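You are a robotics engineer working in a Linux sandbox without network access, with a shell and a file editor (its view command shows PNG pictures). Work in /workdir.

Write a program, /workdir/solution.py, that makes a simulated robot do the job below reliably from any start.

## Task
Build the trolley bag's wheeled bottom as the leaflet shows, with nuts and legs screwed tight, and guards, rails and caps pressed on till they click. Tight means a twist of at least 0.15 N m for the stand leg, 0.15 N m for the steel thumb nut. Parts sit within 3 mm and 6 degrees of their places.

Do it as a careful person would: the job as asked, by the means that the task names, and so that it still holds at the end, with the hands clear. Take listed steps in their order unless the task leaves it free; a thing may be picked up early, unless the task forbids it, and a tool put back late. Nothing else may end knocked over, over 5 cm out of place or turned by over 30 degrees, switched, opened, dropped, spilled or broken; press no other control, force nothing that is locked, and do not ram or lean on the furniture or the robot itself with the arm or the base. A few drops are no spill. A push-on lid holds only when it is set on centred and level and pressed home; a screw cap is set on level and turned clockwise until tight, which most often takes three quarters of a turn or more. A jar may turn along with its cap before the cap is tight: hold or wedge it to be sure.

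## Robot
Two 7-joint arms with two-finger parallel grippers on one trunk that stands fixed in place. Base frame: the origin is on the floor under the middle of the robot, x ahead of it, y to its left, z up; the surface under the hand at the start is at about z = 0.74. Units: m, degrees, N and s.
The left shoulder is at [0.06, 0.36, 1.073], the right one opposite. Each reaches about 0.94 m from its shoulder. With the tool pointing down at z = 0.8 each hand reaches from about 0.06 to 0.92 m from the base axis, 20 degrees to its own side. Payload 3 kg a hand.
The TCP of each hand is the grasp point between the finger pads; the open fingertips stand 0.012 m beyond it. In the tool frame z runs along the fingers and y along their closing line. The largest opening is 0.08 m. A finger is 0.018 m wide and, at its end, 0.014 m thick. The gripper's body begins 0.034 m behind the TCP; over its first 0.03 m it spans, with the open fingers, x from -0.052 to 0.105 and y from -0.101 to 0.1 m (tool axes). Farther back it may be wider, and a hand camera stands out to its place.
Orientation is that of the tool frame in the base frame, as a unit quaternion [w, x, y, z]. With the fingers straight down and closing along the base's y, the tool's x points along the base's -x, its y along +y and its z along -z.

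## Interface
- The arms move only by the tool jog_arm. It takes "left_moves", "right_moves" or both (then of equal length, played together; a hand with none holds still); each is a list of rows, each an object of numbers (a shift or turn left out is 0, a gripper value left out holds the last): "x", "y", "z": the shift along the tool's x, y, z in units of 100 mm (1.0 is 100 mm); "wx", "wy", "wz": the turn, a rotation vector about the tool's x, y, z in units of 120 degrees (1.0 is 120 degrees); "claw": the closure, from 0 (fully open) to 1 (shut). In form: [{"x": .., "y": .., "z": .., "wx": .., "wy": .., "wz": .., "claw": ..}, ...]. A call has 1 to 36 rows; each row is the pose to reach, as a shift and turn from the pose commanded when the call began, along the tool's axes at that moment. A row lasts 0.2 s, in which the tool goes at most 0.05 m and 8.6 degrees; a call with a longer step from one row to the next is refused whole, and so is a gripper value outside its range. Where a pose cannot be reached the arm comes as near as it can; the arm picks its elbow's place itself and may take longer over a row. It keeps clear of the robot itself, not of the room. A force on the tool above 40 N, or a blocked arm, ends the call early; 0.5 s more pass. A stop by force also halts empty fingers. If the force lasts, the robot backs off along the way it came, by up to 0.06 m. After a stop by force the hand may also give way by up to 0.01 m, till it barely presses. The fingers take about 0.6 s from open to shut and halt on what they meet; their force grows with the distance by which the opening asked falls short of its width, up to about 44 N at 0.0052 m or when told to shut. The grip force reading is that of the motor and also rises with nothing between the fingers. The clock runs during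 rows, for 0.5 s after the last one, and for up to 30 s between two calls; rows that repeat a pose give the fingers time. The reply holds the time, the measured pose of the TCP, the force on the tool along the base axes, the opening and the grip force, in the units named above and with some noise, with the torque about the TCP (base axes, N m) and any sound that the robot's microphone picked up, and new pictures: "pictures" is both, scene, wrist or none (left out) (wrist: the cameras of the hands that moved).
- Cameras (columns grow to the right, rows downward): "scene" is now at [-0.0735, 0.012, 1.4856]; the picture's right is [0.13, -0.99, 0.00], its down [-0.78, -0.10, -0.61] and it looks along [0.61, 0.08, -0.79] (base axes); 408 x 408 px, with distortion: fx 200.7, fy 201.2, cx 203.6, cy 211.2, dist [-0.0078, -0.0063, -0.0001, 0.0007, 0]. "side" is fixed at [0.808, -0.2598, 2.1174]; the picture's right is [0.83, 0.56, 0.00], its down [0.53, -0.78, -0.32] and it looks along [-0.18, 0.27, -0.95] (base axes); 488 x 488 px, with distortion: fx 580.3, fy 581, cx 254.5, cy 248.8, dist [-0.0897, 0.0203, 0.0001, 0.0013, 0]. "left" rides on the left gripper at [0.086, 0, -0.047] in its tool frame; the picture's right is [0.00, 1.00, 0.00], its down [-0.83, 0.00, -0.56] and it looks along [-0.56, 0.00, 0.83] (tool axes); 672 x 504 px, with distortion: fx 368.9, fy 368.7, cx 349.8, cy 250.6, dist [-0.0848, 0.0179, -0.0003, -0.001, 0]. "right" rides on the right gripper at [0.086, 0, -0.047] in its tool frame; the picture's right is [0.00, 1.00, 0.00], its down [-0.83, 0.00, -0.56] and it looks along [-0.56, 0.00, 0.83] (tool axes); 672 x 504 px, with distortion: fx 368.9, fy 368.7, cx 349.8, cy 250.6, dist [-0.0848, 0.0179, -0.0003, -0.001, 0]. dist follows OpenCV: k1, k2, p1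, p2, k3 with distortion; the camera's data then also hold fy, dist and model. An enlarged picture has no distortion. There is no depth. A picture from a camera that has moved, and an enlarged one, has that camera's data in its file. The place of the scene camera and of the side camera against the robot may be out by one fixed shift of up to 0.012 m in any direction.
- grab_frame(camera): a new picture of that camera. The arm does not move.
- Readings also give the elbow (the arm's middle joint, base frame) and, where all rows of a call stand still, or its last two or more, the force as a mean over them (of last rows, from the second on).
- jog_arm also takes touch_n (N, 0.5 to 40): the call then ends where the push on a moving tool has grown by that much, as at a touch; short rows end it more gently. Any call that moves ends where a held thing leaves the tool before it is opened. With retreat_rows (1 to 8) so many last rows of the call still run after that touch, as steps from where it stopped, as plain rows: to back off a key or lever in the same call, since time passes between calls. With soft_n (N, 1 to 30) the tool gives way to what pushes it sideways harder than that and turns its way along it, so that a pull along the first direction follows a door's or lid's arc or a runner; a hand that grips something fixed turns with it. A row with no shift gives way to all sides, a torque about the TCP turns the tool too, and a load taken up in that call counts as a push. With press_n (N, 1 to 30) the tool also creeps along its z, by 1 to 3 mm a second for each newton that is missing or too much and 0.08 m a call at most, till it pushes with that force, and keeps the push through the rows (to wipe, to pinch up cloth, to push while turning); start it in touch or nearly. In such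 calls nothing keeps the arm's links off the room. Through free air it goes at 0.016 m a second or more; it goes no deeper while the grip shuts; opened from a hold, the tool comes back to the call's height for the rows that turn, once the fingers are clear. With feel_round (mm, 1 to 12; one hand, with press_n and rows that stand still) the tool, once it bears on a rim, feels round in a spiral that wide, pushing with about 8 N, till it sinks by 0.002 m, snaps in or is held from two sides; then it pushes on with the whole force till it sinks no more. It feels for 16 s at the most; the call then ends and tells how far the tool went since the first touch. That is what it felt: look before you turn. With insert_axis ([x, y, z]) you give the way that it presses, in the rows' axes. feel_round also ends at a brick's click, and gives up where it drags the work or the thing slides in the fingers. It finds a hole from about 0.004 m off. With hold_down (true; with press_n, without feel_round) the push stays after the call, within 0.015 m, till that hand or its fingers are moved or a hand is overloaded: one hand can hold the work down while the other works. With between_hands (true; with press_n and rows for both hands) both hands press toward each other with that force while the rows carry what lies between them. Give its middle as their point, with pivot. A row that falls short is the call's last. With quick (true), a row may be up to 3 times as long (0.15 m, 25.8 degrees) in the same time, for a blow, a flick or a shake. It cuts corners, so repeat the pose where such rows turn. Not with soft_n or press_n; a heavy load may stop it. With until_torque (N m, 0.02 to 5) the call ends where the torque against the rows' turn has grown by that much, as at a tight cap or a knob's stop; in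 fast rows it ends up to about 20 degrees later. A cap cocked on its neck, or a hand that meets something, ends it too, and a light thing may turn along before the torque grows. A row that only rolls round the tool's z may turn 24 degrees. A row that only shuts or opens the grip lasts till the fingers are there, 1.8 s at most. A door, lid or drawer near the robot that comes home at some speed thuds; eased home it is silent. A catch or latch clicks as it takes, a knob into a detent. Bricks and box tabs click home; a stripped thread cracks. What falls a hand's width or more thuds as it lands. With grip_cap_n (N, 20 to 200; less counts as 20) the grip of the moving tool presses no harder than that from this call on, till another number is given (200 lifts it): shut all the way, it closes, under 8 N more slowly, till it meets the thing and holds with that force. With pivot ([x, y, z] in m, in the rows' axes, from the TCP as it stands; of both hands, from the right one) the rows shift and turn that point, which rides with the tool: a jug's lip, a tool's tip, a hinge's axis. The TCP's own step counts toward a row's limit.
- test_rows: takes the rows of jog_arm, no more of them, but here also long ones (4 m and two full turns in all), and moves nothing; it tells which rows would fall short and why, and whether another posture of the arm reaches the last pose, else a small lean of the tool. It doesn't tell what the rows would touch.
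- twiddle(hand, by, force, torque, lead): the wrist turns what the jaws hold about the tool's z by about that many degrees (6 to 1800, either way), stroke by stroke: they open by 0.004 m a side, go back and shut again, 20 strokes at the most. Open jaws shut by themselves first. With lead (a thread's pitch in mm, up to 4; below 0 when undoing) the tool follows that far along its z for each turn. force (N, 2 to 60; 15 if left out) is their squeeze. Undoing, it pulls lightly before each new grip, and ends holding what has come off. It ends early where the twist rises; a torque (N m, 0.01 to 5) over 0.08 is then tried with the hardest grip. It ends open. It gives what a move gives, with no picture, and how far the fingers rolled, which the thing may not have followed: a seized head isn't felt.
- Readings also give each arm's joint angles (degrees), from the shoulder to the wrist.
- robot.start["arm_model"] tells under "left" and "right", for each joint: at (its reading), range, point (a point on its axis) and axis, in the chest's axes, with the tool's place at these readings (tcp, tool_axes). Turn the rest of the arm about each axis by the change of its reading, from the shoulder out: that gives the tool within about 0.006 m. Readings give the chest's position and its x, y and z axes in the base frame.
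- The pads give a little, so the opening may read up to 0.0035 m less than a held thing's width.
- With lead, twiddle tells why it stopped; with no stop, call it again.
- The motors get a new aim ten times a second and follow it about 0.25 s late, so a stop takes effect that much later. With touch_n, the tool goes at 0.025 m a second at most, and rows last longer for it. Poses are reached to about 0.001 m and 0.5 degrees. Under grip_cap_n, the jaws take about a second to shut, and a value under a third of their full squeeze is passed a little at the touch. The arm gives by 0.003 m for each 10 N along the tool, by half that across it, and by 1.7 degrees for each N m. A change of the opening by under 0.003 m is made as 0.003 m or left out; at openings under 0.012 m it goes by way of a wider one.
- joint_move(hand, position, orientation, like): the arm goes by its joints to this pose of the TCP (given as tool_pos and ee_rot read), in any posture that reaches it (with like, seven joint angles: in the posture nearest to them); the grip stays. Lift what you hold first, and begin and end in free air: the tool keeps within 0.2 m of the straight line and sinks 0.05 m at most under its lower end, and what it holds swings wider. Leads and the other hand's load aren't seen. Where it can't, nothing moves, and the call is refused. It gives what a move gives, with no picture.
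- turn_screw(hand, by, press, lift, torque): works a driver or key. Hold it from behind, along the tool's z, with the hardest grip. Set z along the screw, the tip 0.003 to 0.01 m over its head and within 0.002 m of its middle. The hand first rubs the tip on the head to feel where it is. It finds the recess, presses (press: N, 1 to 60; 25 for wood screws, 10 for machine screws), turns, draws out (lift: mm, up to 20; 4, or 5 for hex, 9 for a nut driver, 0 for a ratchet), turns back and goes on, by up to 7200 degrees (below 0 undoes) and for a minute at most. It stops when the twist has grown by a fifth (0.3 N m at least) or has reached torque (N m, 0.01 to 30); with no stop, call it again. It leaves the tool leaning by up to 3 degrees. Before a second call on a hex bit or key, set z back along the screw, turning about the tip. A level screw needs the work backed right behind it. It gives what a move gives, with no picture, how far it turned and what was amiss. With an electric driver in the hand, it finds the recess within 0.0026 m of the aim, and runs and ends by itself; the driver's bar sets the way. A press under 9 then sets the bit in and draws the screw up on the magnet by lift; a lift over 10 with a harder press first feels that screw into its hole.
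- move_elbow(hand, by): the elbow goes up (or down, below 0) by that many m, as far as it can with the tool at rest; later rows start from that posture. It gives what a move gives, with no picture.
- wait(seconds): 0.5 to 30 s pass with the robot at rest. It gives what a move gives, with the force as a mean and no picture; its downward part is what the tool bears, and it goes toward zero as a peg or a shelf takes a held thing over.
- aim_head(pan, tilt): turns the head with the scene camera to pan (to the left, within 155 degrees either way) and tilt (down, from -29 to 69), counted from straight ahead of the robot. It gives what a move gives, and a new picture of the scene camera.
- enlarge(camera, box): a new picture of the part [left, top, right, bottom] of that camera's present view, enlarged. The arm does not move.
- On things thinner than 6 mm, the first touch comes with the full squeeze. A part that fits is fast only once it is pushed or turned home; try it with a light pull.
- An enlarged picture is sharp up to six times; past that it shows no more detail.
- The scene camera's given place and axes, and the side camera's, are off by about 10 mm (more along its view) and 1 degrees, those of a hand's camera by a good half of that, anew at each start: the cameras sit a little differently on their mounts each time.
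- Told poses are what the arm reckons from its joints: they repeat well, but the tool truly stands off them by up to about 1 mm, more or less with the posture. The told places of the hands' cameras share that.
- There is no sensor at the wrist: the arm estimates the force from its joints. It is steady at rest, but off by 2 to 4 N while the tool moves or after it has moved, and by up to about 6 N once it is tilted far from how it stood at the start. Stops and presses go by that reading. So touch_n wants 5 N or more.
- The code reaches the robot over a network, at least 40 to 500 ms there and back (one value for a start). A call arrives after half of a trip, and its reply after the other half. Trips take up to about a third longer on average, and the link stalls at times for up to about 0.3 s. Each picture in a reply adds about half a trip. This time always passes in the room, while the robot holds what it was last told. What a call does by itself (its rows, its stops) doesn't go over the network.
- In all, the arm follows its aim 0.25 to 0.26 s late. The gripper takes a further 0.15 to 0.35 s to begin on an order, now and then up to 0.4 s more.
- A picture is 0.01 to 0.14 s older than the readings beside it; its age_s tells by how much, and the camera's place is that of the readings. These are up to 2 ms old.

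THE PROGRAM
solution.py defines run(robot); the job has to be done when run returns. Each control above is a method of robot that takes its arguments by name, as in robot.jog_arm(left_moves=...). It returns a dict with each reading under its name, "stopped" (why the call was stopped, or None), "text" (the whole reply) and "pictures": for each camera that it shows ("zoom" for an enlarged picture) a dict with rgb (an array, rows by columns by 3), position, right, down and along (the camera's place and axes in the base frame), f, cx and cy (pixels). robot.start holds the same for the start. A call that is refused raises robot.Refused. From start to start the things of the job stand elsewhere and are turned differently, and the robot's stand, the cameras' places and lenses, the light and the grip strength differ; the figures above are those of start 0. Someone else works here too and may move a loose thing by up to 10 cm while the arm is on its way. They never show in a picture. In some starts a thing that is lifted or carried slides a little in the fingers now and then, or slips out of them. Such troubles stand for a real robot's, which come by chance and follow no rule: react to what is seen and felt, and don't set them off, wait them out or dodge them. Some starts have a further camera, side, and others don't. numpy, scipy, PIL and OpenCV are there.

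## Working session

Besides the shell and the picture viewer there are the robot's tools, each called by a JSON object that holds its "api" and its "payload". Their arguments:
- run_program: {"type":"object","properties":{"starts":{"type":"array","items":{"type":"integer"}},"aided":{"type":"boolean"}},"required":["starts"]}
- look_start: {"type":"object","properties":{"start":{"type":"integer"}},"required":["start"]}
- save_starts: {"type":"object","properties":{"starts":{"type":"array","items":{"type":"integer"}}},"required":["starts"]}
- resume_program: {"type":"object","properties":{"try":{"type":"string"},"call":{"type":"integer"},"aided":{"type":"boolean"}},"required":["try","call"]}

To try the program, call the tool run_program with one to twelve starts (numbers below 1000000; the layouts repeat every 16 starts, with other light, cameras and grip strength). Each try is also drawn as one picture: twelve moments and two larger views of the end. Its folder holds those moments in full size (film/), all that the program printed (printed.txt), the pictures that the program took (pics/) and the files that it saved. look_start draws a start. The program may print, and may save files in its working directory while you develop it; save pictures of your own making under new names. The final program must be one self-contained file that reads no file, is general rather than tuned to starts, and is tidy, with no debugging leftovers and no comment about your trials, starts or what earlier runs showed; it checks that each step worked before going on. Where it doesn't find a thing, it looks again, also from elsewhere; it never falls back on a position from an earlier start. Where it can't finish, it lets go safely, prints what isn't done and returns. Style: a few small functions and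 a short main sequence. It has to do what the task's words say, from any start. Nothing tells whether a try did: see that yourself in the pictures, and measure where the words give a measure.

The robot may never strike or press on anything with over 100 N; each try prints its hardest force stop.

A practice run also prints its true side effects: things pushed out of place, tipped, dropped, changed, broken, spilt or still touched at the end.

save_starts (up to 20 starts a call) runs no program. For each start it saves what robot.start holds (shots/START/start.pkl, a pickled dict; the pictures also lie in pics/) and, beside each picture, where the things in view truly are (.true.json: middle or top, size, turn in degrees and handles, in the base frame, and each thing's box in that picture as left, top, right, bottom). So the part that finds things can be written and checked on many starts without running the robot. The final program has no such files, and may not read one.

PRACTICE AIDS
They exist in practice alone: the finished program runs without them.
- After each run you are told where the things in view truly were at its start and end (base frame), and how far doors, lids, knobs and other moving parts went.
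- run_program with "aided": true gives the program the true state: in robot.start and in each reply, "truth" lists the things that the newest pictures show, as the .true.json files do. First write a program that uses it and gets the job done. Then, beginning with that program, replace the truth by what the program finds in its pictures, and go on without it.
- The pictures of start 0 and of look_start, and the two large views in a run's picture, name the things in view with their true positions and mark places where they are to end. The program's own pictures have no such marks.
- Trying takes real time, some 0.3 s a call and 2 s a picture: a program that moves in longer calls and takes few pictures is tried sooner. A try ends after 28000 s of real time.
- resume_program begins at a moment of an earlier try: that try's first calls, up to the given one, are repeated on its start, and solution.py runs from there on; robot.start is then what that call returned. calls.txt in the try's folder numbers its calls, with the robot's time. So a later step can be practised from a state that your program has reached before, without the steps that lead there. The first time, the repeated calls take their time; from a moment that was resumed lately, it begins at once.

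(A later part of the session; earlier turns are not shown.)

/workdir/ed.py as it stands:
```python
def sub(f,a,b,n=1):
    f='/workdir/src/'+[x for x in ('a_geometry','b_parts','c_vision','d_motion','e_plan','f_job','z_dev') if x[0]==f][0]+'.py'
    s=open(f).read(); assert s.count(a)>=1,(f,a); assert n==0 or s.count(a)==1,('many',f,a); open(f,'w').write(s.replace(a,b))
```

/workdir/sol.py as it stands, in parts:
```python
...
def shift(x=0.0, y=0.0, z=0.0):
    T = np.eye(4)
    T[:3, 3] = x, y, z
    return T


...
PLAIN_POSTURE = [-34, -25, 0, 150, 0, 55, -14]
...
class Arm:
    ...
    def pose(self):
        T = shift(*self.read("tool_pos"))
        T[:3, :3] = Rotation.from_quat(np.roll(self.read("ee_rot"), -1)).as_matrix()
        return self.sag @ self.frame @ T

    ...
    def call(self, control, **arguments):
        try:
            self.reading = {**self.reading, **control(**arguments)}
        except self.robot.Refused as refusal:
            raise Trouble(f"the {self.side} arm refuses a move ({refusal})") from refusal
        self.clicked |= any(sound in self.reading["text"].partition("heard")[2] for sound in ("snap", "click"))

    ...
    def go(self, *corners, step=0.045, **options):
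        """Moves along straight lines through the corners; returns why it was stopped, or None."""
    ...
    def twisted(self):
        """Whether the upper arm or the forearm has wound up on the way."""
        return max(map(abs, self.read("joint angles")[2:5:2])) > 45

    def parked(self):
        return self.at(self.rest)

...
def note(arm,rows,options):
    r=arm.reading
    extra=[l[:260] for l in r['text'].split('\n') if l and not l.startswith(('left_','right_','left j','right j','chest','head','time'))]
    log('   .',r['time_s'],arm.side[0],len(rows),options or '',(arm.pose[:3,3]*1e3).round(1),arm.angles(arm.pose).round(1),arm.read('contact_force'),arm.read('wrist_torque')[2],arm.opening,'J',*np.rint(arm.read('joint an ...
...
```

```bash
cd /workdir && cat build.py sl.sh dl.sh; df -h . | tail -1; du -sh runs
```

```text
import glob,sys,re
final='final' in sys.argv
names=sorted(glob.glob('/workdir/src/[a-y]_*.py'))+([] if final else sorted(glob.glob('/workdir/src/z_*.py')))
text=''.join(open(f).read() for f in names)
extra=[a for a in sys.argv[1:] if a.endswith('.py')]
if final: text=''.join(l for l in text.splitlines(True) if '#DEV' not in l).rstrip()+'\n'
else: open('/workdir/sol.py','w').write(text)
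for e in extra: text+=open(e).read()
open('/workdir/solution.py','w').write(text)
#!/bin/bash
# summary of a log: sl.sh run_dir [from-pattern]
grep -v '^   \. \|^   picture' runs/$1/log.txt | cut -c1-${2:-200}
#!/bin/bash
# dl.sh RUN from_time to_time : detailed log
awk -v a=$2 -v b=$3 '$1=="."{t=$2} t>=a&&t<=b' runs/$1/log.txt | sed 's/the commanded pose.*//; s/stopped in row/STOP/; s/(\(right\|left\) hand): //; s/by as much as was asked.*//' | cut -c1-${4:-190}
/dev/vda        252G  9.7G   72G  12% /
8.1G	runs
```

```bash
cd /workdir && python3 - <<'E'
from ed import sub
sub('d','(across - 48) / 17','(across - 55) / 20')
sub('d','''        if not self.parked():
            self.go(shift(z=max(0, 0.93 - self.pose[2, 3])) @ self.pose, self.rest)
        if self.twisted() or not self.parked():
            orientation = np.roll(Rotation.from_matrix(self.rest[:3, :3]).as_quat(), 1)
            with suppress(Trouble):
                self.call(self.robot.joint_move, hand=self.side, position=self.rest[:3, 3].tolist(),
                          orientation=orientation.tolist(), like=PLAIN_POSTURE)
            note(self, [], {"joint_move": 1})  #DEV
''','''        with suppress(Trouble):
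            if not self.parked():
                self.go(shift(z=max(0, 0.93 - self.pose[2, 3])) @ self.pose, self.rest)
            if self.twisted() or not self.parked():
                orientation = np.roll(Rotation.from_matrix(self.rest[:3, :3]).as_quat(), 1)
                self.call(self.robot.joint_move, hand=self.side, position=self.rest[:3, 3].tolist(),
                          orientation=orientation.tolist(), like=PLAIN_POSTURE)
                note(self, [], {"joint_move": 1})  #DEV
''')
E
python3 build.py && python3 -c "import sol" && rm -f runs/00*/p*.pkl runs/01[0-6]*/p*.pkl
```

```text
(no output)
```

{"api": "run_program", "payload": {"starts": [41,38,36,43,34,32,33,35,37,39,40,42]}}

```text
start 41: the program ran to its end; ended at 3158 s after 1571 calls; force stops 0; side effects: none; picture: runs/024_start41/film.png
truly, at the start (base frame, m): wheel cradle middle [0.626, 0.449, 0.772], turned 77.0 degrees; trolley wheel middle [0.59, 0.282, 0.776], turned 9.0 degrees; red leg collar middle [0.31, 0.481, 0.752], turned -145.0 degrees; wheel cradle middle [0.565, 0.37, 0.772], turned -90.0 degrees; trolley wheel middle [0.5, 0.282, 0.776], turned 9.0 degrees; red leg collar middle [0.305, 0.336, 0.75], turned -41.0 degrees; kick plate middle [0.595, -0.185, 0.758], turned -90.0 degrees; teal grab handle middle [0.419, -0.185, 0.762], turned -90.0 degrees; steel thumb nut middle [0.388, -0.366, 0.746], turned 117.0 degrees; steel thumb nut middle [0.556, -0.331, 0.754], turned -85.0 degrees; steel thumb nut middle [0.49, -0.364, 0.746], turned -99.0 degrees; steel thumb nut middle [0.618, -0.305, 0.754], turned 173.0 degrees; red wheel guard middle [0.432, 0.458, 0.752], turned -90.0 degrees; red wheel guard middle [0.432, 0.37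, 0.752], turned -90.0 degrees; stand leg middle [0.423, 0.296, 0.762], turned 135.0 degrees; stand leg middle [0.368, 0.277, 0.762], turned -85.0 degrees
truly, at the end (base frame, m): wheel cradle middle [0.518, -0.031, 0.792], turned 90.0 degrees; trolley wheel middle [0.519, -0.03, 0.802], turned 180.0 degrees; red leg collar middle [0.406, 0.186, 0.772], turned -163.0 degrees; wheel cradle middle [0.519, 0.186, 0.792], turned -90.0 degrees; trolley wheel middle [0.518, 0.186, 0.802], turned 0.0 degrees; red leg collar middle [0.305, 0.336, 0.75], turned -41.0 degrees; kick plate middle [0.545, 0.077, 0.77], turned -90.0 degrees; teal grab handle middle [0.424, 0.077, 0.782], turned -90.0 degrees; steel thumb nut middle [0.569, -0.031, 0.779], turned 178.0 degrees; steel thumb nut middle [0.469, -0.031, 0.779], turned -67.0 degrees; steel thumb nut middle [0.469, 0.185, 0.779], turned -160.0 degrees; steel thumb nut middle [0.569, 0.185, 0.779], turned 173.0 degrees; red wheel guard middle [0.519, 0.186, 0.814], turned -90.0 degrees; red wheel guard middle [0.518, -0.031, 0.814], turned -90.0 degrees; stand leg middle [0.406, -0.031, 0.803], turned 10.0 degrees; stand leg middle [0.406, 0.185, 0.803], turned -102.0 degrees
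Trying again: the right arm was stopped on its way.
Trying again: the left arm does not get to the place.
Trying again: the left arm does not get to the place.
Trying again: the left arm does not get to the place.
Trying again: the left arm does not get to the place.
Trying again: the left arm does not get to the place.
Trying again: the left arm does not get to the place.
Trying again: the left arm does not get to the place.
Trying again: the leg does not go down to its place.

start 38: the program ran to its end; ended at 3684 s after 1630 calls; force stops 0; side effects: none; picture: runs/024_start38/film.png
truly, at the start (base frame, m): wheel cradle middle [0.815, 0.508, 0.772], turned -90.0 degrees; trolley wheel middle [0.84, 0.332, 0.776], turned 2.0 degrees; red leg collar middle [0.567, 0.479, 0.752], turned 1.0 degrees; wheel cradle middle [0.885, 0.436, 0.772], turned -97.0 degrees; trolley wheel middle [0.75, 0.332, 0.776], turned 3.0 degrees; red leg collar middle [0.581, 0.583, 0.744], turned -133.0 degrees; kick plate middle [0.845, -0.135, 0.758], turned -90.0 degrees; teal grab handle middle [0.669, -0.135, 0.762], turned -90.0 degrees; steel thumb nut middle [0.85, -0.291, 0.752], turned -178.0 degrees; steel thumb nut middle [0.661, -0.318, 0.746], turned 97.0 degrees; steel thumb nut middle [0.572, -0.268, 0.754], turned 28.0 degrees; steel thumb nut middle [0.629, -0.255, 0.754], turned 90.0 degrees; red wheel guard middle [0.689, 0.531, 0.752], turned 22.0 degrees; red wheel guard middle [0.682, 0.42, 0.752], turned -90.0 degrees; stand leg middle [0.757, 0.427, 0.762], turned -72.0 degrees; stand leg middle [0.616, 0.342, 0.762], turned -55.0 degrees
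truly, at the end (base frame, m): wheel cradle middle [0.768, 0.012, 0.792], turned -90.0 degrees; trolley wheel middle [0.767, 0.012, 0.802], turned 0.0 degrees; red leg collar middle [0.656, 0.228, 0.772], turned -27.0 degrees; wheel cradle middle [0.768, 0.229, 0.792], turned -90.0 degrees; trolley wheel middle [0.767, 0.229, 0.802], turned 0.0 degrees; red leg collar middle [0.654, 0.012, 0.772], turned 152.0 degrees; kick plate middle [0.794, 0.12, 0.77], turned 90.0 degrees; teal grab handle middle [0.673, 0.121, 0.782], turned -91.0 degrees; steel thumb nut middle [0.718, 0.012, 0.779], turned 118.0 degrees; steel thumb nut middle [0.818, 0.012, 0.779], turned 32.0 degrees; steel thumb nut middle [0.819, 0.228, 0.779], turned 87.0 degrees; steel thumb nut middle [0.719, 0.228, 0.779], turned 180.0 degrees; red wheel guard middle [0.768, 0.229, 0.814], turned 91.0 degrees; red wheel guard middle [0.768, 0.012, 0.814], turned -90.0 degrees; stand leg middle [0.656, 0.228, 0.803], turned -48.0 degrees; stand leg middle [0.655, 0.012, 0.803], turned -84.0 degrees
Trying again: there is no way to bring the kick plate to its place.
Trying again: the rail is not where it was seen.
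Trying again: the leg is not where it was seen.

start 36: the program ran to its end; ended at 2846 s after 1587 calls; force stops 0; side effects: none; picture: runs/024_start36/film.png
truly, at the start (base frame, m): wheel cradle middle [0.715, 0.308, 0.772], turned -90.0 degrees; trolley wheel middle [0.74, 0.132, 0.776], turned 8.0 degrees; red leg collar middle [0.492, 0.356, 0.749], turned -11.0 degrees; wheel cradle middle [0.715, 0.22, 0.772], turned -90.0 degrees; trolley wheel middle [0.65, 0.132, 0.776], turned 8.0 degrees; red leg collar middle [0.467, 0.271, 0.752], turned -117.0 degrees; kick plate middle [0.745, -0.335, 0.758], turned -90.0 degrees; teal grab handle middle [0.567, -0.358, 0.762], turned -113.0 degrees; steel thumb nut middle [0.723, -0.495, 0.75], turned 128.0 degrees; steel thumb nut middle [0.463, -0.485, 0.752], turned -108.0 degrees; steel thumb nut middle [0.604, -0.459, 0.754], turned 106.0 degrees; steel thumb nut middle [0.549, -0.509, 0.746], turned 137.0 degrees; red wheel guard middle [0.594, 0.309, 0.752], turned 28.0 degrees; red wheel guard middle [0.582, 0.22, 0.752], turned -90.0 degrees; stand leg middle [0.553, 0.092, 0.761], turned -77.0 degrees; stand leg middle [0.464, 0.17, 0.761], turned 79.0 degrees
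truly, at the end (base frame, m): wheel cradle middle [0.667, 0.025, 0.792], turned -90.0 degrees; trolley wheel middle [0.667, -0.191, 0.802], turned 0.0 degrees; red leg collar middle [0.556, -0.191, 0.772], turned 18.0 degrees; wheel cradle middle [0.668, -0.191, 0.792], turned -90.0 degrees; trolley wheel middle [0.667, 0.024, 0.802], turned -180.0 degrees; red leg collar middle [0.554, 0.025, 0.772], turned -138.0 degrees; kick plate middle [0.693, -0.083, 0.77], turned -90.0 degrees; teal grab handle middle [0.573, -0.083, 0.782], turned -90.0 degrees; steel thumb nut middle [0.718, -0.191, 0.779], turned 83.0 degrees; steel thumb nut middle [0.618, -0.191, 0.779], turned -160.0 degrees; steel thumb nut middle [0.717, 0.025, 0.779], turned 133.0 degrees; steel thumb nut middle [0.617, 0.025, 0.779], turned -126.0 degrees; red wheel guard middle [0.667, 0.025, 0.814], turned 90.0 degrees; red wheel guard middle [0.668, -0.191, 0.814], turned -90.0 degrees; stand leg middle [0.555, -0.191, 0.803], turned 134.0 degrees; stand leg middle [0.554, 0.025, 0.803], turned -134.0 degrees
Trying again: the nut is no longer where it was.
Trying again: the nut is not where it was seen.
Trying again: the left arm does not get to the place.
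Trying again: the leg has slipped in the fingers.

start 43: the program ran to its end; ended at 1962 s after 1112 calls; force stops 0; side effects: none; picture: runs/024_start43/film.png
truly, at the start (base frame, m): wheel cradle middle [0.665, 0.308, 0.772], turned -90.0 degrees; trolley wheel middle [0.69, 0.132, 0.776], turned 3.0 degrees; red leg collar middle [0.41, 0.373, 0.744], turned -115.0 degrees; wheel cradle middle [0.665, 0.22, 0.772], turned -90.0 degrees; trolley wheel middle [0.6, 0.132, 0.776], turned 3.0 degrees; red leg collar middle [0.429, 0.232, 0.752], turned 138.0 degrees; kick plate middle [0.696, -0.334, 0.758], turned -90.0 degrees; teal grab handle middle [0.52, -0.335, 0.762], turned -90.0 degrees; steel thumb nut middle [0.478, -0.518, 0.746], turned -145.0 degrees; steel thumb nut middle [0.48, -0.403, 0.754], turned 87.0 degrees; steel thumb nut middle [0.551, -0.484, 0.754], turned -72.0 degrees; steel thumb nut middle [0.707, -0.433, 0.754], turned -128.0 degrees; red wheel guard middle [0.532, 0.308, 0.752], turned -90.0 degrees; red wheel guard middle [0.53, 0.241, 0.752], turned 95.0 degrees; stand leg middle [0.515, 0.132, 0.774], turned 90.0 degrees; stand leg middle [0.451, 0.315, 0.762], turned 110.0 degrees
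truly, at the end (base frame, m): wheel cradle middle [0.626, 0.029, 0.792], turned -92.0 degrees; trolley wheel middle [0.625, 0.028, 0.802], turned -2.0 degrees; red leg collar middle [0.505, -0.183, 0.772], turned -141.0 degrees; wheel cradle middle [0.617, -0.187, 0.792], turned -92.0 degrees; trolley wheel middle [0.617, -0.187, 0.802], turned 178.0 degrees; red leg collar middle [0.513, 0.033, 0.772], turned 120.0 degrees; kick plate middle [0.646, -0.08, 0.77], turned -92.0 degrees; teal grab handle middle [0.526, -0.076, 0.782], turned -92.0 degrees; steel thumb nut middle [0.575, 0.031, 0.779], turned -85.0 degrees; steel thumb nut middle [0.675, 0.027, 0.779], turned 108.0 degrees; steel thumb nut middle [0.568, -0.185, 0.779], turned -46.0 degrees; steel thumb nut middle [0.668, -0.189, 0.779], turned -74.0 degrees; red wheel guard middle [0.626, 0.029, 0.814], turned -92.0 degrees; red wheel guard middle [0.617, -0.187, 0.814], turned 88.0 degrees; stand leg middle [0.505, -0.183, 0.803], turned 136.0 degrees; stand leg middle [0.512, 0.033, 0.803], turned -59.0 degrees

start 34: the program ran to its end; ended at 2993 s after 1384 calls; force stops 0; side effects: none; picture: runs/024_start34/film.png
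truly, at the start (base frame, m): wheel cradle middle [0.615, 0.408, 0.772], turned -90.0 degrees; trolley wheel middle [0.64, 0.232, 0.776], turned 8.0 degrees; red leg collar middle [0.421, 0.472, 0.744], turned -130.0 degrees; wheel cradle middle [0.615, 0.32, 0.772], turned -90.0 degrees; trolley wheel middle [0.55, 0.232, 0.776], turned 8.0 degrees; red leg collar middle [0.398, 0.373, 0.752], turned -150.0 degrees; kick plate middle [0.645, -0.235, 0.758], turned -90.0 degrees; teal grab handle middle [0.469, -0.235, 0.762], turned -90.0 degrees; steel thumb nut middle [0.377, -0.411, 0.746], turned 2.0 degrees; steel thumb nut middle [0.381, -0.275, 0.754], turned 153.0 degrees; steel thumb nut middle [0.508, -0.333, 0.754], turned 143.0 degrees; steel thumb nut middle [0.535, -0.414, 0.746], turned 50.0 degrees; red wheel guard middle [0.482, 0.408, 0.752], turned -90.0 degrees; red wheel guard middle [0.491, 0.324, 0.752], turned 115.0 degrees; stand leg middle [0.489, 0.218, 0.762], turned -42.0 degrees; stand leg middle [0.377, 0.268, 0.762], turned -136.0 degrees
truly, at the end (base frame, m): wheel cradle middle [0.566, 0.128, 0.792], turned -90.0 degrees; trolley wheel middle [0.567, 0.128, 0.802], turned 180.0 degrees; red leg collar middle [0.452, -0.087, 0.772], turned 123.0 degrees; wheel cradle middle [0.565, -0.088, 0.792], turned -90.0 degrees; trolley wheel middle [0.566, -0.087, 0.802], turned 180.0 degrees; red leg collar middle [0.453, 0.127, 0.772], turned -166.0 degrees; kick plate middle [0.59, 0.019, 0.77], turned -90.0 degrees; teal grab handle middle [0.47, 0.02, 0.782], turned -90.0 degrees; steel thumb nut middle [0.515, -0.088, 0.779], turned 95.0 degrees; steel thumb nut middle [0.616, 0.128, 0.779], turned -129.0 degrees; steel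 thumb nut middle [0.516, 0.128, 0.779], turned 134.0 degrees; steel thumb nut middle [0.615, -0.088, 0.779], turned 123.0 degrees; red wheel guard middle [0.565, -0.088, 0.814], turned -91.0 degrees; red wheel guard middle [0.566, 0.128, 0.814], turned 90.0 degrees; stand leg middle [0.391, 0.014, 0.754], turned 137.0 degrees; stand leg middle [0.453, 0.128, 0.803], turned 169.0 degrees
Trying again: the fingers do not get down to the part.
Trying again: the fingers do not get down to the part.
Trying again: the fingers do not get down to the part.
Trying again: the fingers do not get down to the part.
Trying again: the fingers do not get down to the part.
Trying again: the fingers do not get down to the part.

start 32: the program ran to its end; ended at 2162 s after 1205 calls; force stops 0; side effects: none; picture: runs/024_start32/film.png
truly, at the start (base frame, m): wheel cradle middle [0.665, 0.508, 0.772], turned -90.0 degrees; trolley wheel middle [0.69, 0.332, 0.776], turned 11.0 degrees; red leg collar middle [0.439, 0.572, 0.744], turned -5.0 degrees; wheel cradle middle [0.665, 0.42, 0.772], turned -90.0 degrees; trolley wheel middle [0.6, 0.332, 0.776], turned 11.0 degrees; red leg collar middle [0.415, 0.386, 0.752], turned -107.0 degrees; kick plate middle [0.695, -0.135, 0.758], turned -90.0 degrees; teal grab handle middle [0.519, -0.135, 0.762], turned -90.0 degrees; steel thumb nut middle [0.712, -0.265, 0.754], turned -11.0 degrees; steel thumb nut middle [0.426, -0.203, 0.754], turned -157.0 degrees; steel thumb nut middle [0.508, -0.315, 0.746], turned -44.0 degrees; steel thumb nut middle [0.424, -0.248, 0.754], turned -40.0 degrees; red wheel guard middle [0.532, 0.508, 0.752], turned -90.0 degrees; red wheel guard middle [0.532,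 0.42, 0.752], turned -90.0 degrees; stand leg middle [0.521, 0.306, 0.762], turned -109.0 degrees; stand leg middle [0.447, 0.332, 0.774], turned 90.0 degrees
truly, at the end (base frame, m): wheel cradle middle [0.613, 0.009, 0.792], turned -94.0 degrees; trolley wheel middle [0.612, 0.009, 0.802], turned -4.0 degrees; red leg collar middle [0.516, 0.232, 0.772], turned -98.0 degrees; wheel cradle middle [0.63, 0.223, 0.792], turned -94.0 degrees; trolley wheel middle [0.629, 0.223, 0.802], turned -4.0 degrees; red leg collar middle [0.501, 0.016, 0.772], turned -123.0 degrees; kick plate middle [0.647, 0.114, 0.77], turned -94.0 degrees; teal grab handle middle [0.526, 0.123, 0.782], turned -94.0 degrees; steel thumb nut middle [0.579, 0.228, 0.779], turned -17.0 degrees; steel thumb nut middle [0.679, 0.22, 0.779], turned -86.0 degrees; steel thumb nut middle [0.563, 0.012, 0.779], turned -100.0 degrees; steel thumb nut middle [0.663, 0.005, 0.779], turned -40.0 degrees; red wheel guard middle [0.613, 0.009, 0.814], turned -95.0 degrees; red wheel guard middle [0.63, 0.223, 0.814], turned -94.0 degrees; stand leg middle [0.516, 0.232, 0.803], turned 3.0 degrees; stand leg middle [0.501, 0.017, 0.803], turned 94.0 degrees
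Trying again: the fingers have missed the part.

start 33: the program ran to its end; ended at 2492 s after 1367 calls; force stops 0; side effects: none; picture: runs/024_start33/film.png
truly, at the start (base frame, m): wheel cradle middle [0.732, 0.34, 0.772], turned -84.0 degrees; trolley wheel middle [0.74, 0.132, 0.776], turned 4.0 degrees; red leg collar middle [0.475, 0.349, 0.751], turned -12.0 degrees; wheel cradle middle [0.725, 0.23, 0.772], turned -179.0 degrees; trolley wheel middle [0.65, 0.132, 0.776], turned 4.0 degrees; red leg collar middle [0.487, 0.252, 0.752], turned 84.0 degrees; kick plate middle [0.745, -0.335, 0.758], turned -90.0 degrees; teal grab handle middle [0.564, -0.307, 0.762], turned 81.0 degrees; steel thumb nut middle [0.634, -0.475, 0.754], turned 58.0 degrees; steel thumb nut middle [0.477, -0.515, 0.746], turned -140.0 degrees; steel thumb nut middle [0.562, -0.45, 0.754], turned -70.0 degrees; steel thumb nut middle [0.507, -0.428, 0.754], turned -115.0 degrees; red wheel guard middle [0.55, 0.339, 0.752], turned 94.0 degrees; red wheel guard middle [0.615, 0.242, 0.752], turned -55.0 degrees; stand leg middle [0.567, 0.117, 0.762], turned -101.0 degrees; stand leg middle [0.497, 0.132, 0.774], turned 90.0 degrees
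truly, at the end (base frame, m): wheel cradle middle [0.666, -0.188, 0.792], turned -90.0 degrees; trolley wheel middle [0.665, -0.189, 0.802], turned 0.0 degrees; red leg collar middle [0.553, 0.027, 0.772], turned 44.0 degrees; wheel cradle middle [0.664, 0.027, 0.792], turned -90.0 degrees; trolley wheel middle [0.664, 0.027, 0.802], turned 0.0 degrees; red leg collar middle [0.552, -0.19, 0.772], turned 39.0 degrees; kick plate middle [0.691, -0.08, 0.77], turned -89.0 degrees; teal grab handle middle [0.571, -0.082, 0.782], turned 91.0 degrees; steel thumb nut middle [0.616, -0.189, 0.779], turned 77.0 degrees; steel thumb nut middle [0.615, 0.027, 0.779], turned -60.0 degrees; steel thumb nut middle [0.716, -0.189, 0.779], turned -42.0 degrees; steel thumb nut middle [0.715, 0.027, 0.779], turned -94.0 degrees; red wheel guard middle [0.666, -0.188, 0.814], turned 90.0 degrees; red wheel guard middle [0.664, 0.027, 0.814], turned -90.0 degrees; stand leg middle [0.553, -0.189, 0.803], turned 141.0 degrees; stand leg middle [0.552, 0.027, 0.803], turned 159.0 degrees
Trying again: the leg has slipped in the fingers.

start 35: the program ran to its end; ended at 2747 s after 1374 calls; force stops 0; side effects: none; picture: runs/024_start35/film.png
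truly, at the start (base frame, m): wheel cradle middle [0.688, 0.45, 0.772], turned -6.0 degrees; trolley wheel middle [0.74, 0.232, 0.776], turned 2.0 degrees; red leg collar middle [0.479, 0.485, 0.744], turned 162.0 degrees; wheel cradle middle [0.805, 0.339, 0.77], turned -26.0 degrees; trolley wheel middle [0.65, 0.232, 0.776], turned 2.0 degrees; red leg collar middle [0.476, 0.349, 0.752], turned -58.0 degrees; kick plate middle [0.745, -0.235, 0.758], turned -90.0 degrees; teal grab handle middle [0.569, -0.235, 0.762], turned -90.0 degrees; steel thumb nut middle [0.476, -0.402, 0.746], turned 44.0 degrees; steel thumb nut middle [0.702, -0.346, 0.754], turned -142.0 degrees; steel thumb nut middle [0.472, -0.305, 0.754], turned -74.0 degrees; steel thumb nut middle [0.555, -0.367, 0.754], turned -39.0 degrees; red wheel guard middle [0.582, 0.408, 0.752], turned -90.0 degrees; red wheel guard middle [0.588, 0.329, 0.752], turned 92.0 degrees; stand leg middle [0.677, 0.302, 0.762], turned 52.0 degrees; stand leg middle [0.472, 0.289, 0.762], turned 87.0 degrees
truly, at the end (base frame, m): wheel cradle middle [0.662, -0.089, 0.792], turned -90.0 degrees; trolley wheel middle [0.663, -0.089, 0.802], turned 180.0 degrees; red leg collar middle [0.55, -0.088, 0.772], turned 95.0 degrees; wheel cradle middle [0.666, 0.127, 0.792], turned 89.0 degrees; trolley wheel middle [0.666, 0.127, 0.802], turned -1.0 degrees; red leg collar middle [0.553, 0.128, 0.772], turned -47.0 degrees; kick plate middle [0.689, 0.019, 0.77], turned -91.0 degrees; teal grab handle middle [0.57, 0.021, 0.782], turned -91.0 degrees; steel thumb nut middle [0.716, 0.126, 0.779], turned 49.0 degrees; steel thumb nut middle [0.616, 0.128, 0.779], turned -130.0 degrees; steel thumb nut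 middle [0.713, -0.09, 0.779], turned -84.0 degrees; steel thumb nut middle [0.613, -0.088, 0.779], turned -23.0 degrees; red wheel guard middle [0.662, -0.089, 0.814], turned -90.0 degrees; red wheel guard middle [0.666, 0.127, 0.814], turned 89.0 degrees; stand leg middle [0.582, -0.114, 0.785], turned -123.0 degrees; stand leg middle [0.553, 0.129, 0.803], turned -29.0 degrees
Trying again: the cradle is not where it was seen.
Trying again: the leg has slipped in the fingers.
Trying again: the leg is not on its thread.
Trying again: the leg is not where it was seen.
Trying again: the leg is not where it was seen.
Trying again: no leg is to be seen.
Trying again: the leg is not where it was seen.

start 37: the program ran to its end; ended at 2220 s after 1256 calls; force stops 0; side effects: none; picture: runs/024_start37/film.png
truly, at the start (base frame, m): wheel cradle middle [0.731, 0.535, 0.772], turned -100.0 degrees; trolley wheel middle [0.69, 0.332, 0.776], turned 3.0 degrees; red leg collar middle [0.402, 0.514, 0.749], turned -21.0 degrees; wheel cradle middle [0.721, 0.429, 0.772], turned -93.0 degrees; trolley wheel middle [0.6, 0.332, 0.776], turned 3.0 degrees; red leg collar middle [0.407, 0.399, 0.751], turned 54.0 degrees; kick plate middle [0.695, -0.135, 0.758], turned -90.0 degrees; teal grab handle middle [0.519, -0.135, 0.762], turned -90.0 degrees; steel thumb nut middle [0.549, -0.319, 0.746], turned -107.0 degrees; steel thumb nut middle [0.588, -0.262, 0.754], turned -160.0 degrees; steel thumb nut middle [0.448, -0.211, 0.754], turned 56.0 degrees; steel thumb nut middle [0.49, -0.32, 0.746], turned 96.0 degrees; red wheel guard middle [0.532, 0.508, 0.752], turned -90.0 degrees; red wheel guard middle [0.532, 0.42, 0.752], turned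 -90.0 degrees; stand leg middle [0.609, 0.443, 0.762], turned 121.0 degrees; stand leg middle [0.43, 0.33, 0.762], turned 172.0 degrees
truly, at the end (base frame, m): wheel cradle middle [0.615, 0.012, 0.792], turned -93.0 degrees; trolley wheel middle [0.615, 0.013, 0.802], turned -3.0 degrees; wheel cradle middle [0.626, 0.228, 0.792], turned -93.0 degrees; trolley wheel middle [0.625, 0.228, 0.802], turned -3.0 degrees; red leg collar middle [0.503, 0.018, 0.772], turned 18.0 degrees; kick plate middle [0.645, 0.119, 0.77], turned -93.0 degrees; teal grab handle middle [0.526, 0.125, 0.782], turned -93.0 degrees; steel thumb nut middle [0.665, 0.01, 0.779], turned -173.0 degrees; steel thumb nut middle [0.566, 0.015, 0.779], turned -172.0 degrees; steel thumb nut middle [0.675, 0.226, 0.779], turned 124.0 degrees; steel thumb nut middle [0.576, 0.231, 0.779], turned 42.0 degrees; red wheel guard middle [0.615, 0.012, 0.814], turned -93.0 degrees; red wheel guard middle [0.626, 0.228, 0.814], turned -93.0 degrees; stand leg middle [0.503, 0.018, 0.803], turned -156.0 degrees; stand leg middle [0.513, 0.234, 0.803], turned -84.0 degrees; skid rail middle [0.627, 0.12, 0.779], turned 87.0 degrees
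Trying again: the nut is not where it was seen.

start 39: the program ran to its end; ended at 2597 s after 1353 calls; force stops 0; side effects: none; picture: runs/024_start39/film.png
truly, at the start (base frame, m): wheel cradle middle [0.715, 0.508, 0.772], turned -90.0 degrees; trolley wheel middle [0.74, 0.332, 0.776], turned 7.0 degrees; red leg collar middle [0.471, 0.452, 0.752], turned 170.0 degrees; wheel cradle middle [0.715, 0.42, 0.772], turned -90.0 degrees; trolley wheel middle [0.65, 0.332, 0.776], turned 7.0 degrees; red leg collar middle [0.46, 0.584, 0.744], turned 168.0 degrees; kick plate middle [0.745, -0.135, 0.758], turned -90.0 degrees; teal grab handle middle [0.569, -0.135, 0.762], turned -90.0 degrees; steel thumb nut middle [0.482, -0.221, 0.754], turned -110.0 degrees; steel thumb nut middle [0.76, -0.289, 0.752], turned 28.0 degrees; steel thumb nut middle [0.553, -0.315, 0.746], turned 62.0 degrees; steel thumb nut middle [0.608, -0.319, 0.746], turned 158.0 degrees; red wheel guard middle [0.582, 0.508, 0.752], turned -90.0 degrees; red wheel guard middle [0.582, 0.42, 0.752], turned -90.0 degrees; stand leg middle [0.566, 0.356, 0.762], turned 0.0 degrees; stand leg middle [0.502, 0.394, 0.762], turned -9.0 degrees
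truly, at the end (base frame, m): wheel cradle middle [0.673, 0.019, 0.792], turned -89.0 degrees; trolley wheel middle [0.673, 0.018, 0.802], turned -179.0 degrees; red leg collar middle [0.556, 0.232, 0.772], turned 111.0 degrees; wheel cradle middle [0.669, 0.234, 0.792], turned -89.0 degrees; trolley wheel middle [0.67, 0.234, 0.802], turned -179.0 degrees; red leg collar middle [0.56, 0.016, 0.772], turned 108.0 degrees; kick plate middle [0.696, 0.127, 0.77], turned -89.0 degrees; teal grab handle middle [0.576, 0.124, 0.782], turned -89.0 degrees; steel thumb nut middle [0.619, 0.233, 0.779], turned -92.0 degrees; steel thumb nut middle [0.623, 0.017, 0.779], turned -27.0 degrees; steel thumb nut middle [0.719, 0.235, 0.78], turned -21.0 degrees; steel thumb nut middle [0.723, 0.019, 0.779], turned 124.0 degrees; red wheel guard middle [0.669, 0.234, 0.814], turned -89.0 degrees; red wheel guard middle [0.673, 0.019, 0.814], turned -89.0 degrees; stand leg middle [0.56, 0.016, 0.804], turned 39.0 degrees; stand leg middle [0.556, 0.232, 0.803], turned 167.0 degrees
Trying again: the left arm was stopped on its way.
Trying again: the guard has slipped in the fingers.

start 40: the program ran to its end; ended at 2926 s after 1465 calls; force stops 0; side effects: none; picture: runs/024_start40/film.png
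truly, at the start (base frame, m): wheel cradle middle [0.753, 0.502, 0.772], turned 136.0 degrees; trolley wheel middle [0.74, 0.282, 0.776], turned 7.0 degrees; red leg collar middle [0.509, 0.363, 0.752], turned -105.0 degrees; wheel cradle middle [0.715, 0.37, 0.772], turned -90.0 degrees; trolley wheel middle [0.65, 0.282, 0.776], turned 7.0 degrees; red leg collar middle [0.52, 0.533, 0.744], turned -147.0 degrees; kick plate middle [0.745, -0.185, 0.758], turned -90.0 degrees; teal grab handle middle [0.569, -0.185, 0.762], turned -90.0 degrees; steel thumb nut middle [0.719, -0.359, 0.746], turned -140.0 degrees; steel thumb nut middle [0.475, -0.279, 0.754], turned -117.0 degrees; steel thumb nut middle [0.651, -0.36, 0.746], turned 16.0 degrees; steel thumb nut middle [0.729, -0.296, 0.754], turned 94.0 degrees; red wheel guard middle [0.582, 0.458, 0.752], turned -90.0 degrees; red wheel guard middle [0.582, 0.37, 0.752], turned -90.0 degrees; stand leg middle [0.553, 0.307, 0.762], turned -59.0 degrees; stand leg middle [0.485, 0.292, 0.762], turned -70.0 degrees
truly, at the end (base frame, m): wheel cradle middle [0.671, 0.178, 0.792], turned 89.0 degrees; trolley wheel middle [0.666, -0.038, 0.802], turned 0.0 degrees; red leg collar middle [0.558, 0.179, 0.772], turned -122.0 degrees; wheel cradle middle [0.666, -0.038, 0.792], turned -91.0 degrees; trolley wheel middle [0.671, 0.178, 0.802], turned 179.0 degrees; red leg collar middle [0.554, -0.036, 0.772], turned 136.0 degrees; kick plate middle [0.694, 0.069, 0.77], turned -91.0 degrees; teal grab handle middle [0.573, 0.071, 0.782], turned -91.0 degrees; steel thumb nut middle [0.617, -0.038, 0.779], turned 164.0 degrees; steel thumb nut middle [0.72, 0.177, 0.779], turned -53.0 degrees; steel thumb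 nut middle [0.717, -0.039, 0.779], turned 96.0 degrees; steel thumb nut middle [0.62, 0.178, 0.779], turned 110.0 degrees; red wheel guard middle [0.666, -0.038, 0.814], turned -90.0 degrees; red wheel guard middle [0.671, 0.178, 0.814], turned -91.0 degrees; stand leg middle [0.557, 0.179, 0.803], turned 164.0 degrees; stand leg middle [0.554, -0.037, 0.803], turned 59.0 degrees
Trying again: the leg has slipped in the fingers.
Trying again: the left arm does not get to the place.

start 42: the program ran to its end; ended at 2473 s after 1361 calls; force stops 0; side effects: none; picture: runs/024_start42/film.png
truly, at the start (base frame, m): wheel cradle middle [0.677, 0.455, 0.771], turned 82.0 degrees; trolley wheel middle [0.64, 0.232, 0.776], turned 7.0 degrees; red leg collar middle [0.393, 0.408, 0.752], turned -90.0 degrees; wheel cradle middle [0.615, 0.32, 0.772], turned -90.0 degrees; trolley wheel middle [0.55, 0.232, 0.776], turned 7.0 degrees; red leg collar middle [0.393, 0.32, 0.752], turned -90.0 degrees; kick plate middle [0.645, -0.235, 0.758], turned -90.0 degrees; teal grab handle middle [0.469, -0.235, 0.762], turned -90.0 degrees; steel thumb nut middle [0.518, -0.416, 0.746], turned -175.0 degrees; steel thumb nut middle [0.42, -0.35, 0.754], turned -87.0 degrees; steel thumb nut middle [0.382, -0.394, 0.75], turned 103.0 degrees; steel thumb nut middle [0.675, -0.391, 0.751], turned -165.0 degrees; red wheel guard middle [0.482, 0.408, 0.752], turned -90.0 degrees; red wheel guard middle [0.482, 0.32, 0.752], turned -90.0 degrees; stand leg middle [0.465, 0.232, 0.774], turned 90.0 degrees; stand leg middle [0.406, 0.267, 0.761], turned 52.0 degrees
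truly, at the end (base frame, m): wheel cradle middle [0.578, -0.089, 0.792], turned 91.0 degrees; trolley wheel middle [0.577, -0.09, 0.802], turned 2.0 degrees; red leg collar middle [0.465, -0.091, 0.772], turned -137.0 degrees; wheel cradle middle [0.572, 0.127, 0.792], turned -89.0 degrees; trolley wheel middle [0.571, 0.127, 0.802], turned 2.0 degrees; red leg collar middle [0.459, 0.124, 0.772], turned -103.0 degrees; kick plate middle [0.601, 0.02, 0.77], turned -89.0 degrees; teal grab handle middle [0.48, 0.018, 0.782], turned -88.0 degrees; steel thumb nut middle [0.622, 0.129, 0.779], turned -92.0 degrees; steel thumb nut middle [0.522, 0.127, 0.779], turned -70.0 degrees; steel thumb nut middle [0.528, -0.089, 0.779], turned -163.0 degrees; steel thumb nut middle [0.628, -0.087, 0.779], turned 157.0 degrees; red wheel guard middle [0.578, -0.089, 0.814], turned -88.0 degrees; red wheel guard middle [0.572, 0.127, 0.814], turned -88.0 degrees; stand leg middle [0.459, 0.125, 0.803], turned 126.0 degrees; stand leg middle [0.465, -0.091, 0.803], turned -98.0 degrees
Trying again: no cradle is to be seen.
Trying again: the cradle is not where it was seen.
Trying again: the right arm does not get to the place.
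Trying again: the right arm does not get to the place.
```

```bash
cd /workdir; for s in 41 38 36 43 34 32 33 35 37 39 40 42; do echo "== $s"; grep -nE "TROUBLE|GIVING" runs/024_start$s/log.txt | cut -c1-100; echo "joint moves: $(grep -c joint_move runs/024_start$s/log.txt)"; done; cat runs/024_start41/printed.txt | tail -30
```

```text
== 41
867:TROUBLE the right arm was stopped on its way
1166:TROUBLE the left arm does not get to the place
1243:TROUBLE the left arm does not get to the place
1288:TROUBLE the left arm does not get to the place
1339:TROUBLE the left arm does not get to the place
1389:TROUBLE the left arm does not get to the place
1437:TROUBLE the left arm does not get to the place
1484:TROUBLE the left arm does not get to the place
1485:GIVING UP
1539:TROUBLE the leg does not go down to its place
joint moves: 20
== 38
1288:TROUBLE there is no way to bring the kick plate to its place
1425:TROUBLE the rail is not where it was seen
1933:TROUBLE the leg is not where it was seen
joint moves: 4
== 36
814:TROUBLE the nut is no longer where it was
852:TROUBLE the nut is not where it was seen
1452:TROUBLE the left arm does not get to the place
1517:TROUBLE the leg has slipped in the fingers
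joint moves: 2
== 43
joint moves: 1
== 34
1447:TROUBLE the fingers do not get down to the part
1505:TROUBLE the fingers do not get down to the part
1563:TROUBLE the fingers do not get down to the part
1622:TROUBLE the fingers do not get down to the part
1683:TROUBLE the fingers do not get down to the part
1746:TROUBLE the fingers do not get down to the part
1747:GIVING UP
joint moves: 3
== 32
1613:TROUBLE the fingers have missed the part
joint moves: 0
== 33
1345:TROUBLE the leg has slipped in the fingers
joint moves: 1
== 35
49:TROUBLE the cradle is not where it was seen
1548:TROUBLE the leg has slipped in the fingers
1615:TROUBLE the leg is not on its thread
1657:TROUBLE the leg is not where it was seen
1698:TROUBLE the leg is not where it was seen
1733:TROUBLE no leg is to be seen
1775:TROUBLE the leg is not where it was seen
1776:GIVING UP
joint moves: 0
== 37
299:TROUBLE the nut is not where it was seen
joint moves: 3
== 39
127:TROUBLE the left arm was stopped on its way
1843:TROUBLE the guard has slipped in the fingers
joint moves: 3
== 40
1310:TROUBLE the leg has slipped in the fingers
1389:TROUBLE the left arm does not get to the place
joint moves: 4
== 42
72:TROUBLE no cradle is to be seen
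110:TROUBLE the cradle is not where it was seen
1259:TROUBLE the right arm does not get to the place
1323:TROUBLE the right arm does not get to the place
joint moves: 4
Trying again: the right arm was stopped on its way.
Trying again: the left arm does not get to the place.
Trying again: the left arm does not get to the place.
Trying again: the left arm does not get to the place.
Trying again: the left arm does not get to the place.
Trying again: the left arm does not get to the place.
Trying again: the left arm does not get to the place.
Trying again: the left arm does not get to the place.
Trying again: the leg does not go down to its place.
```

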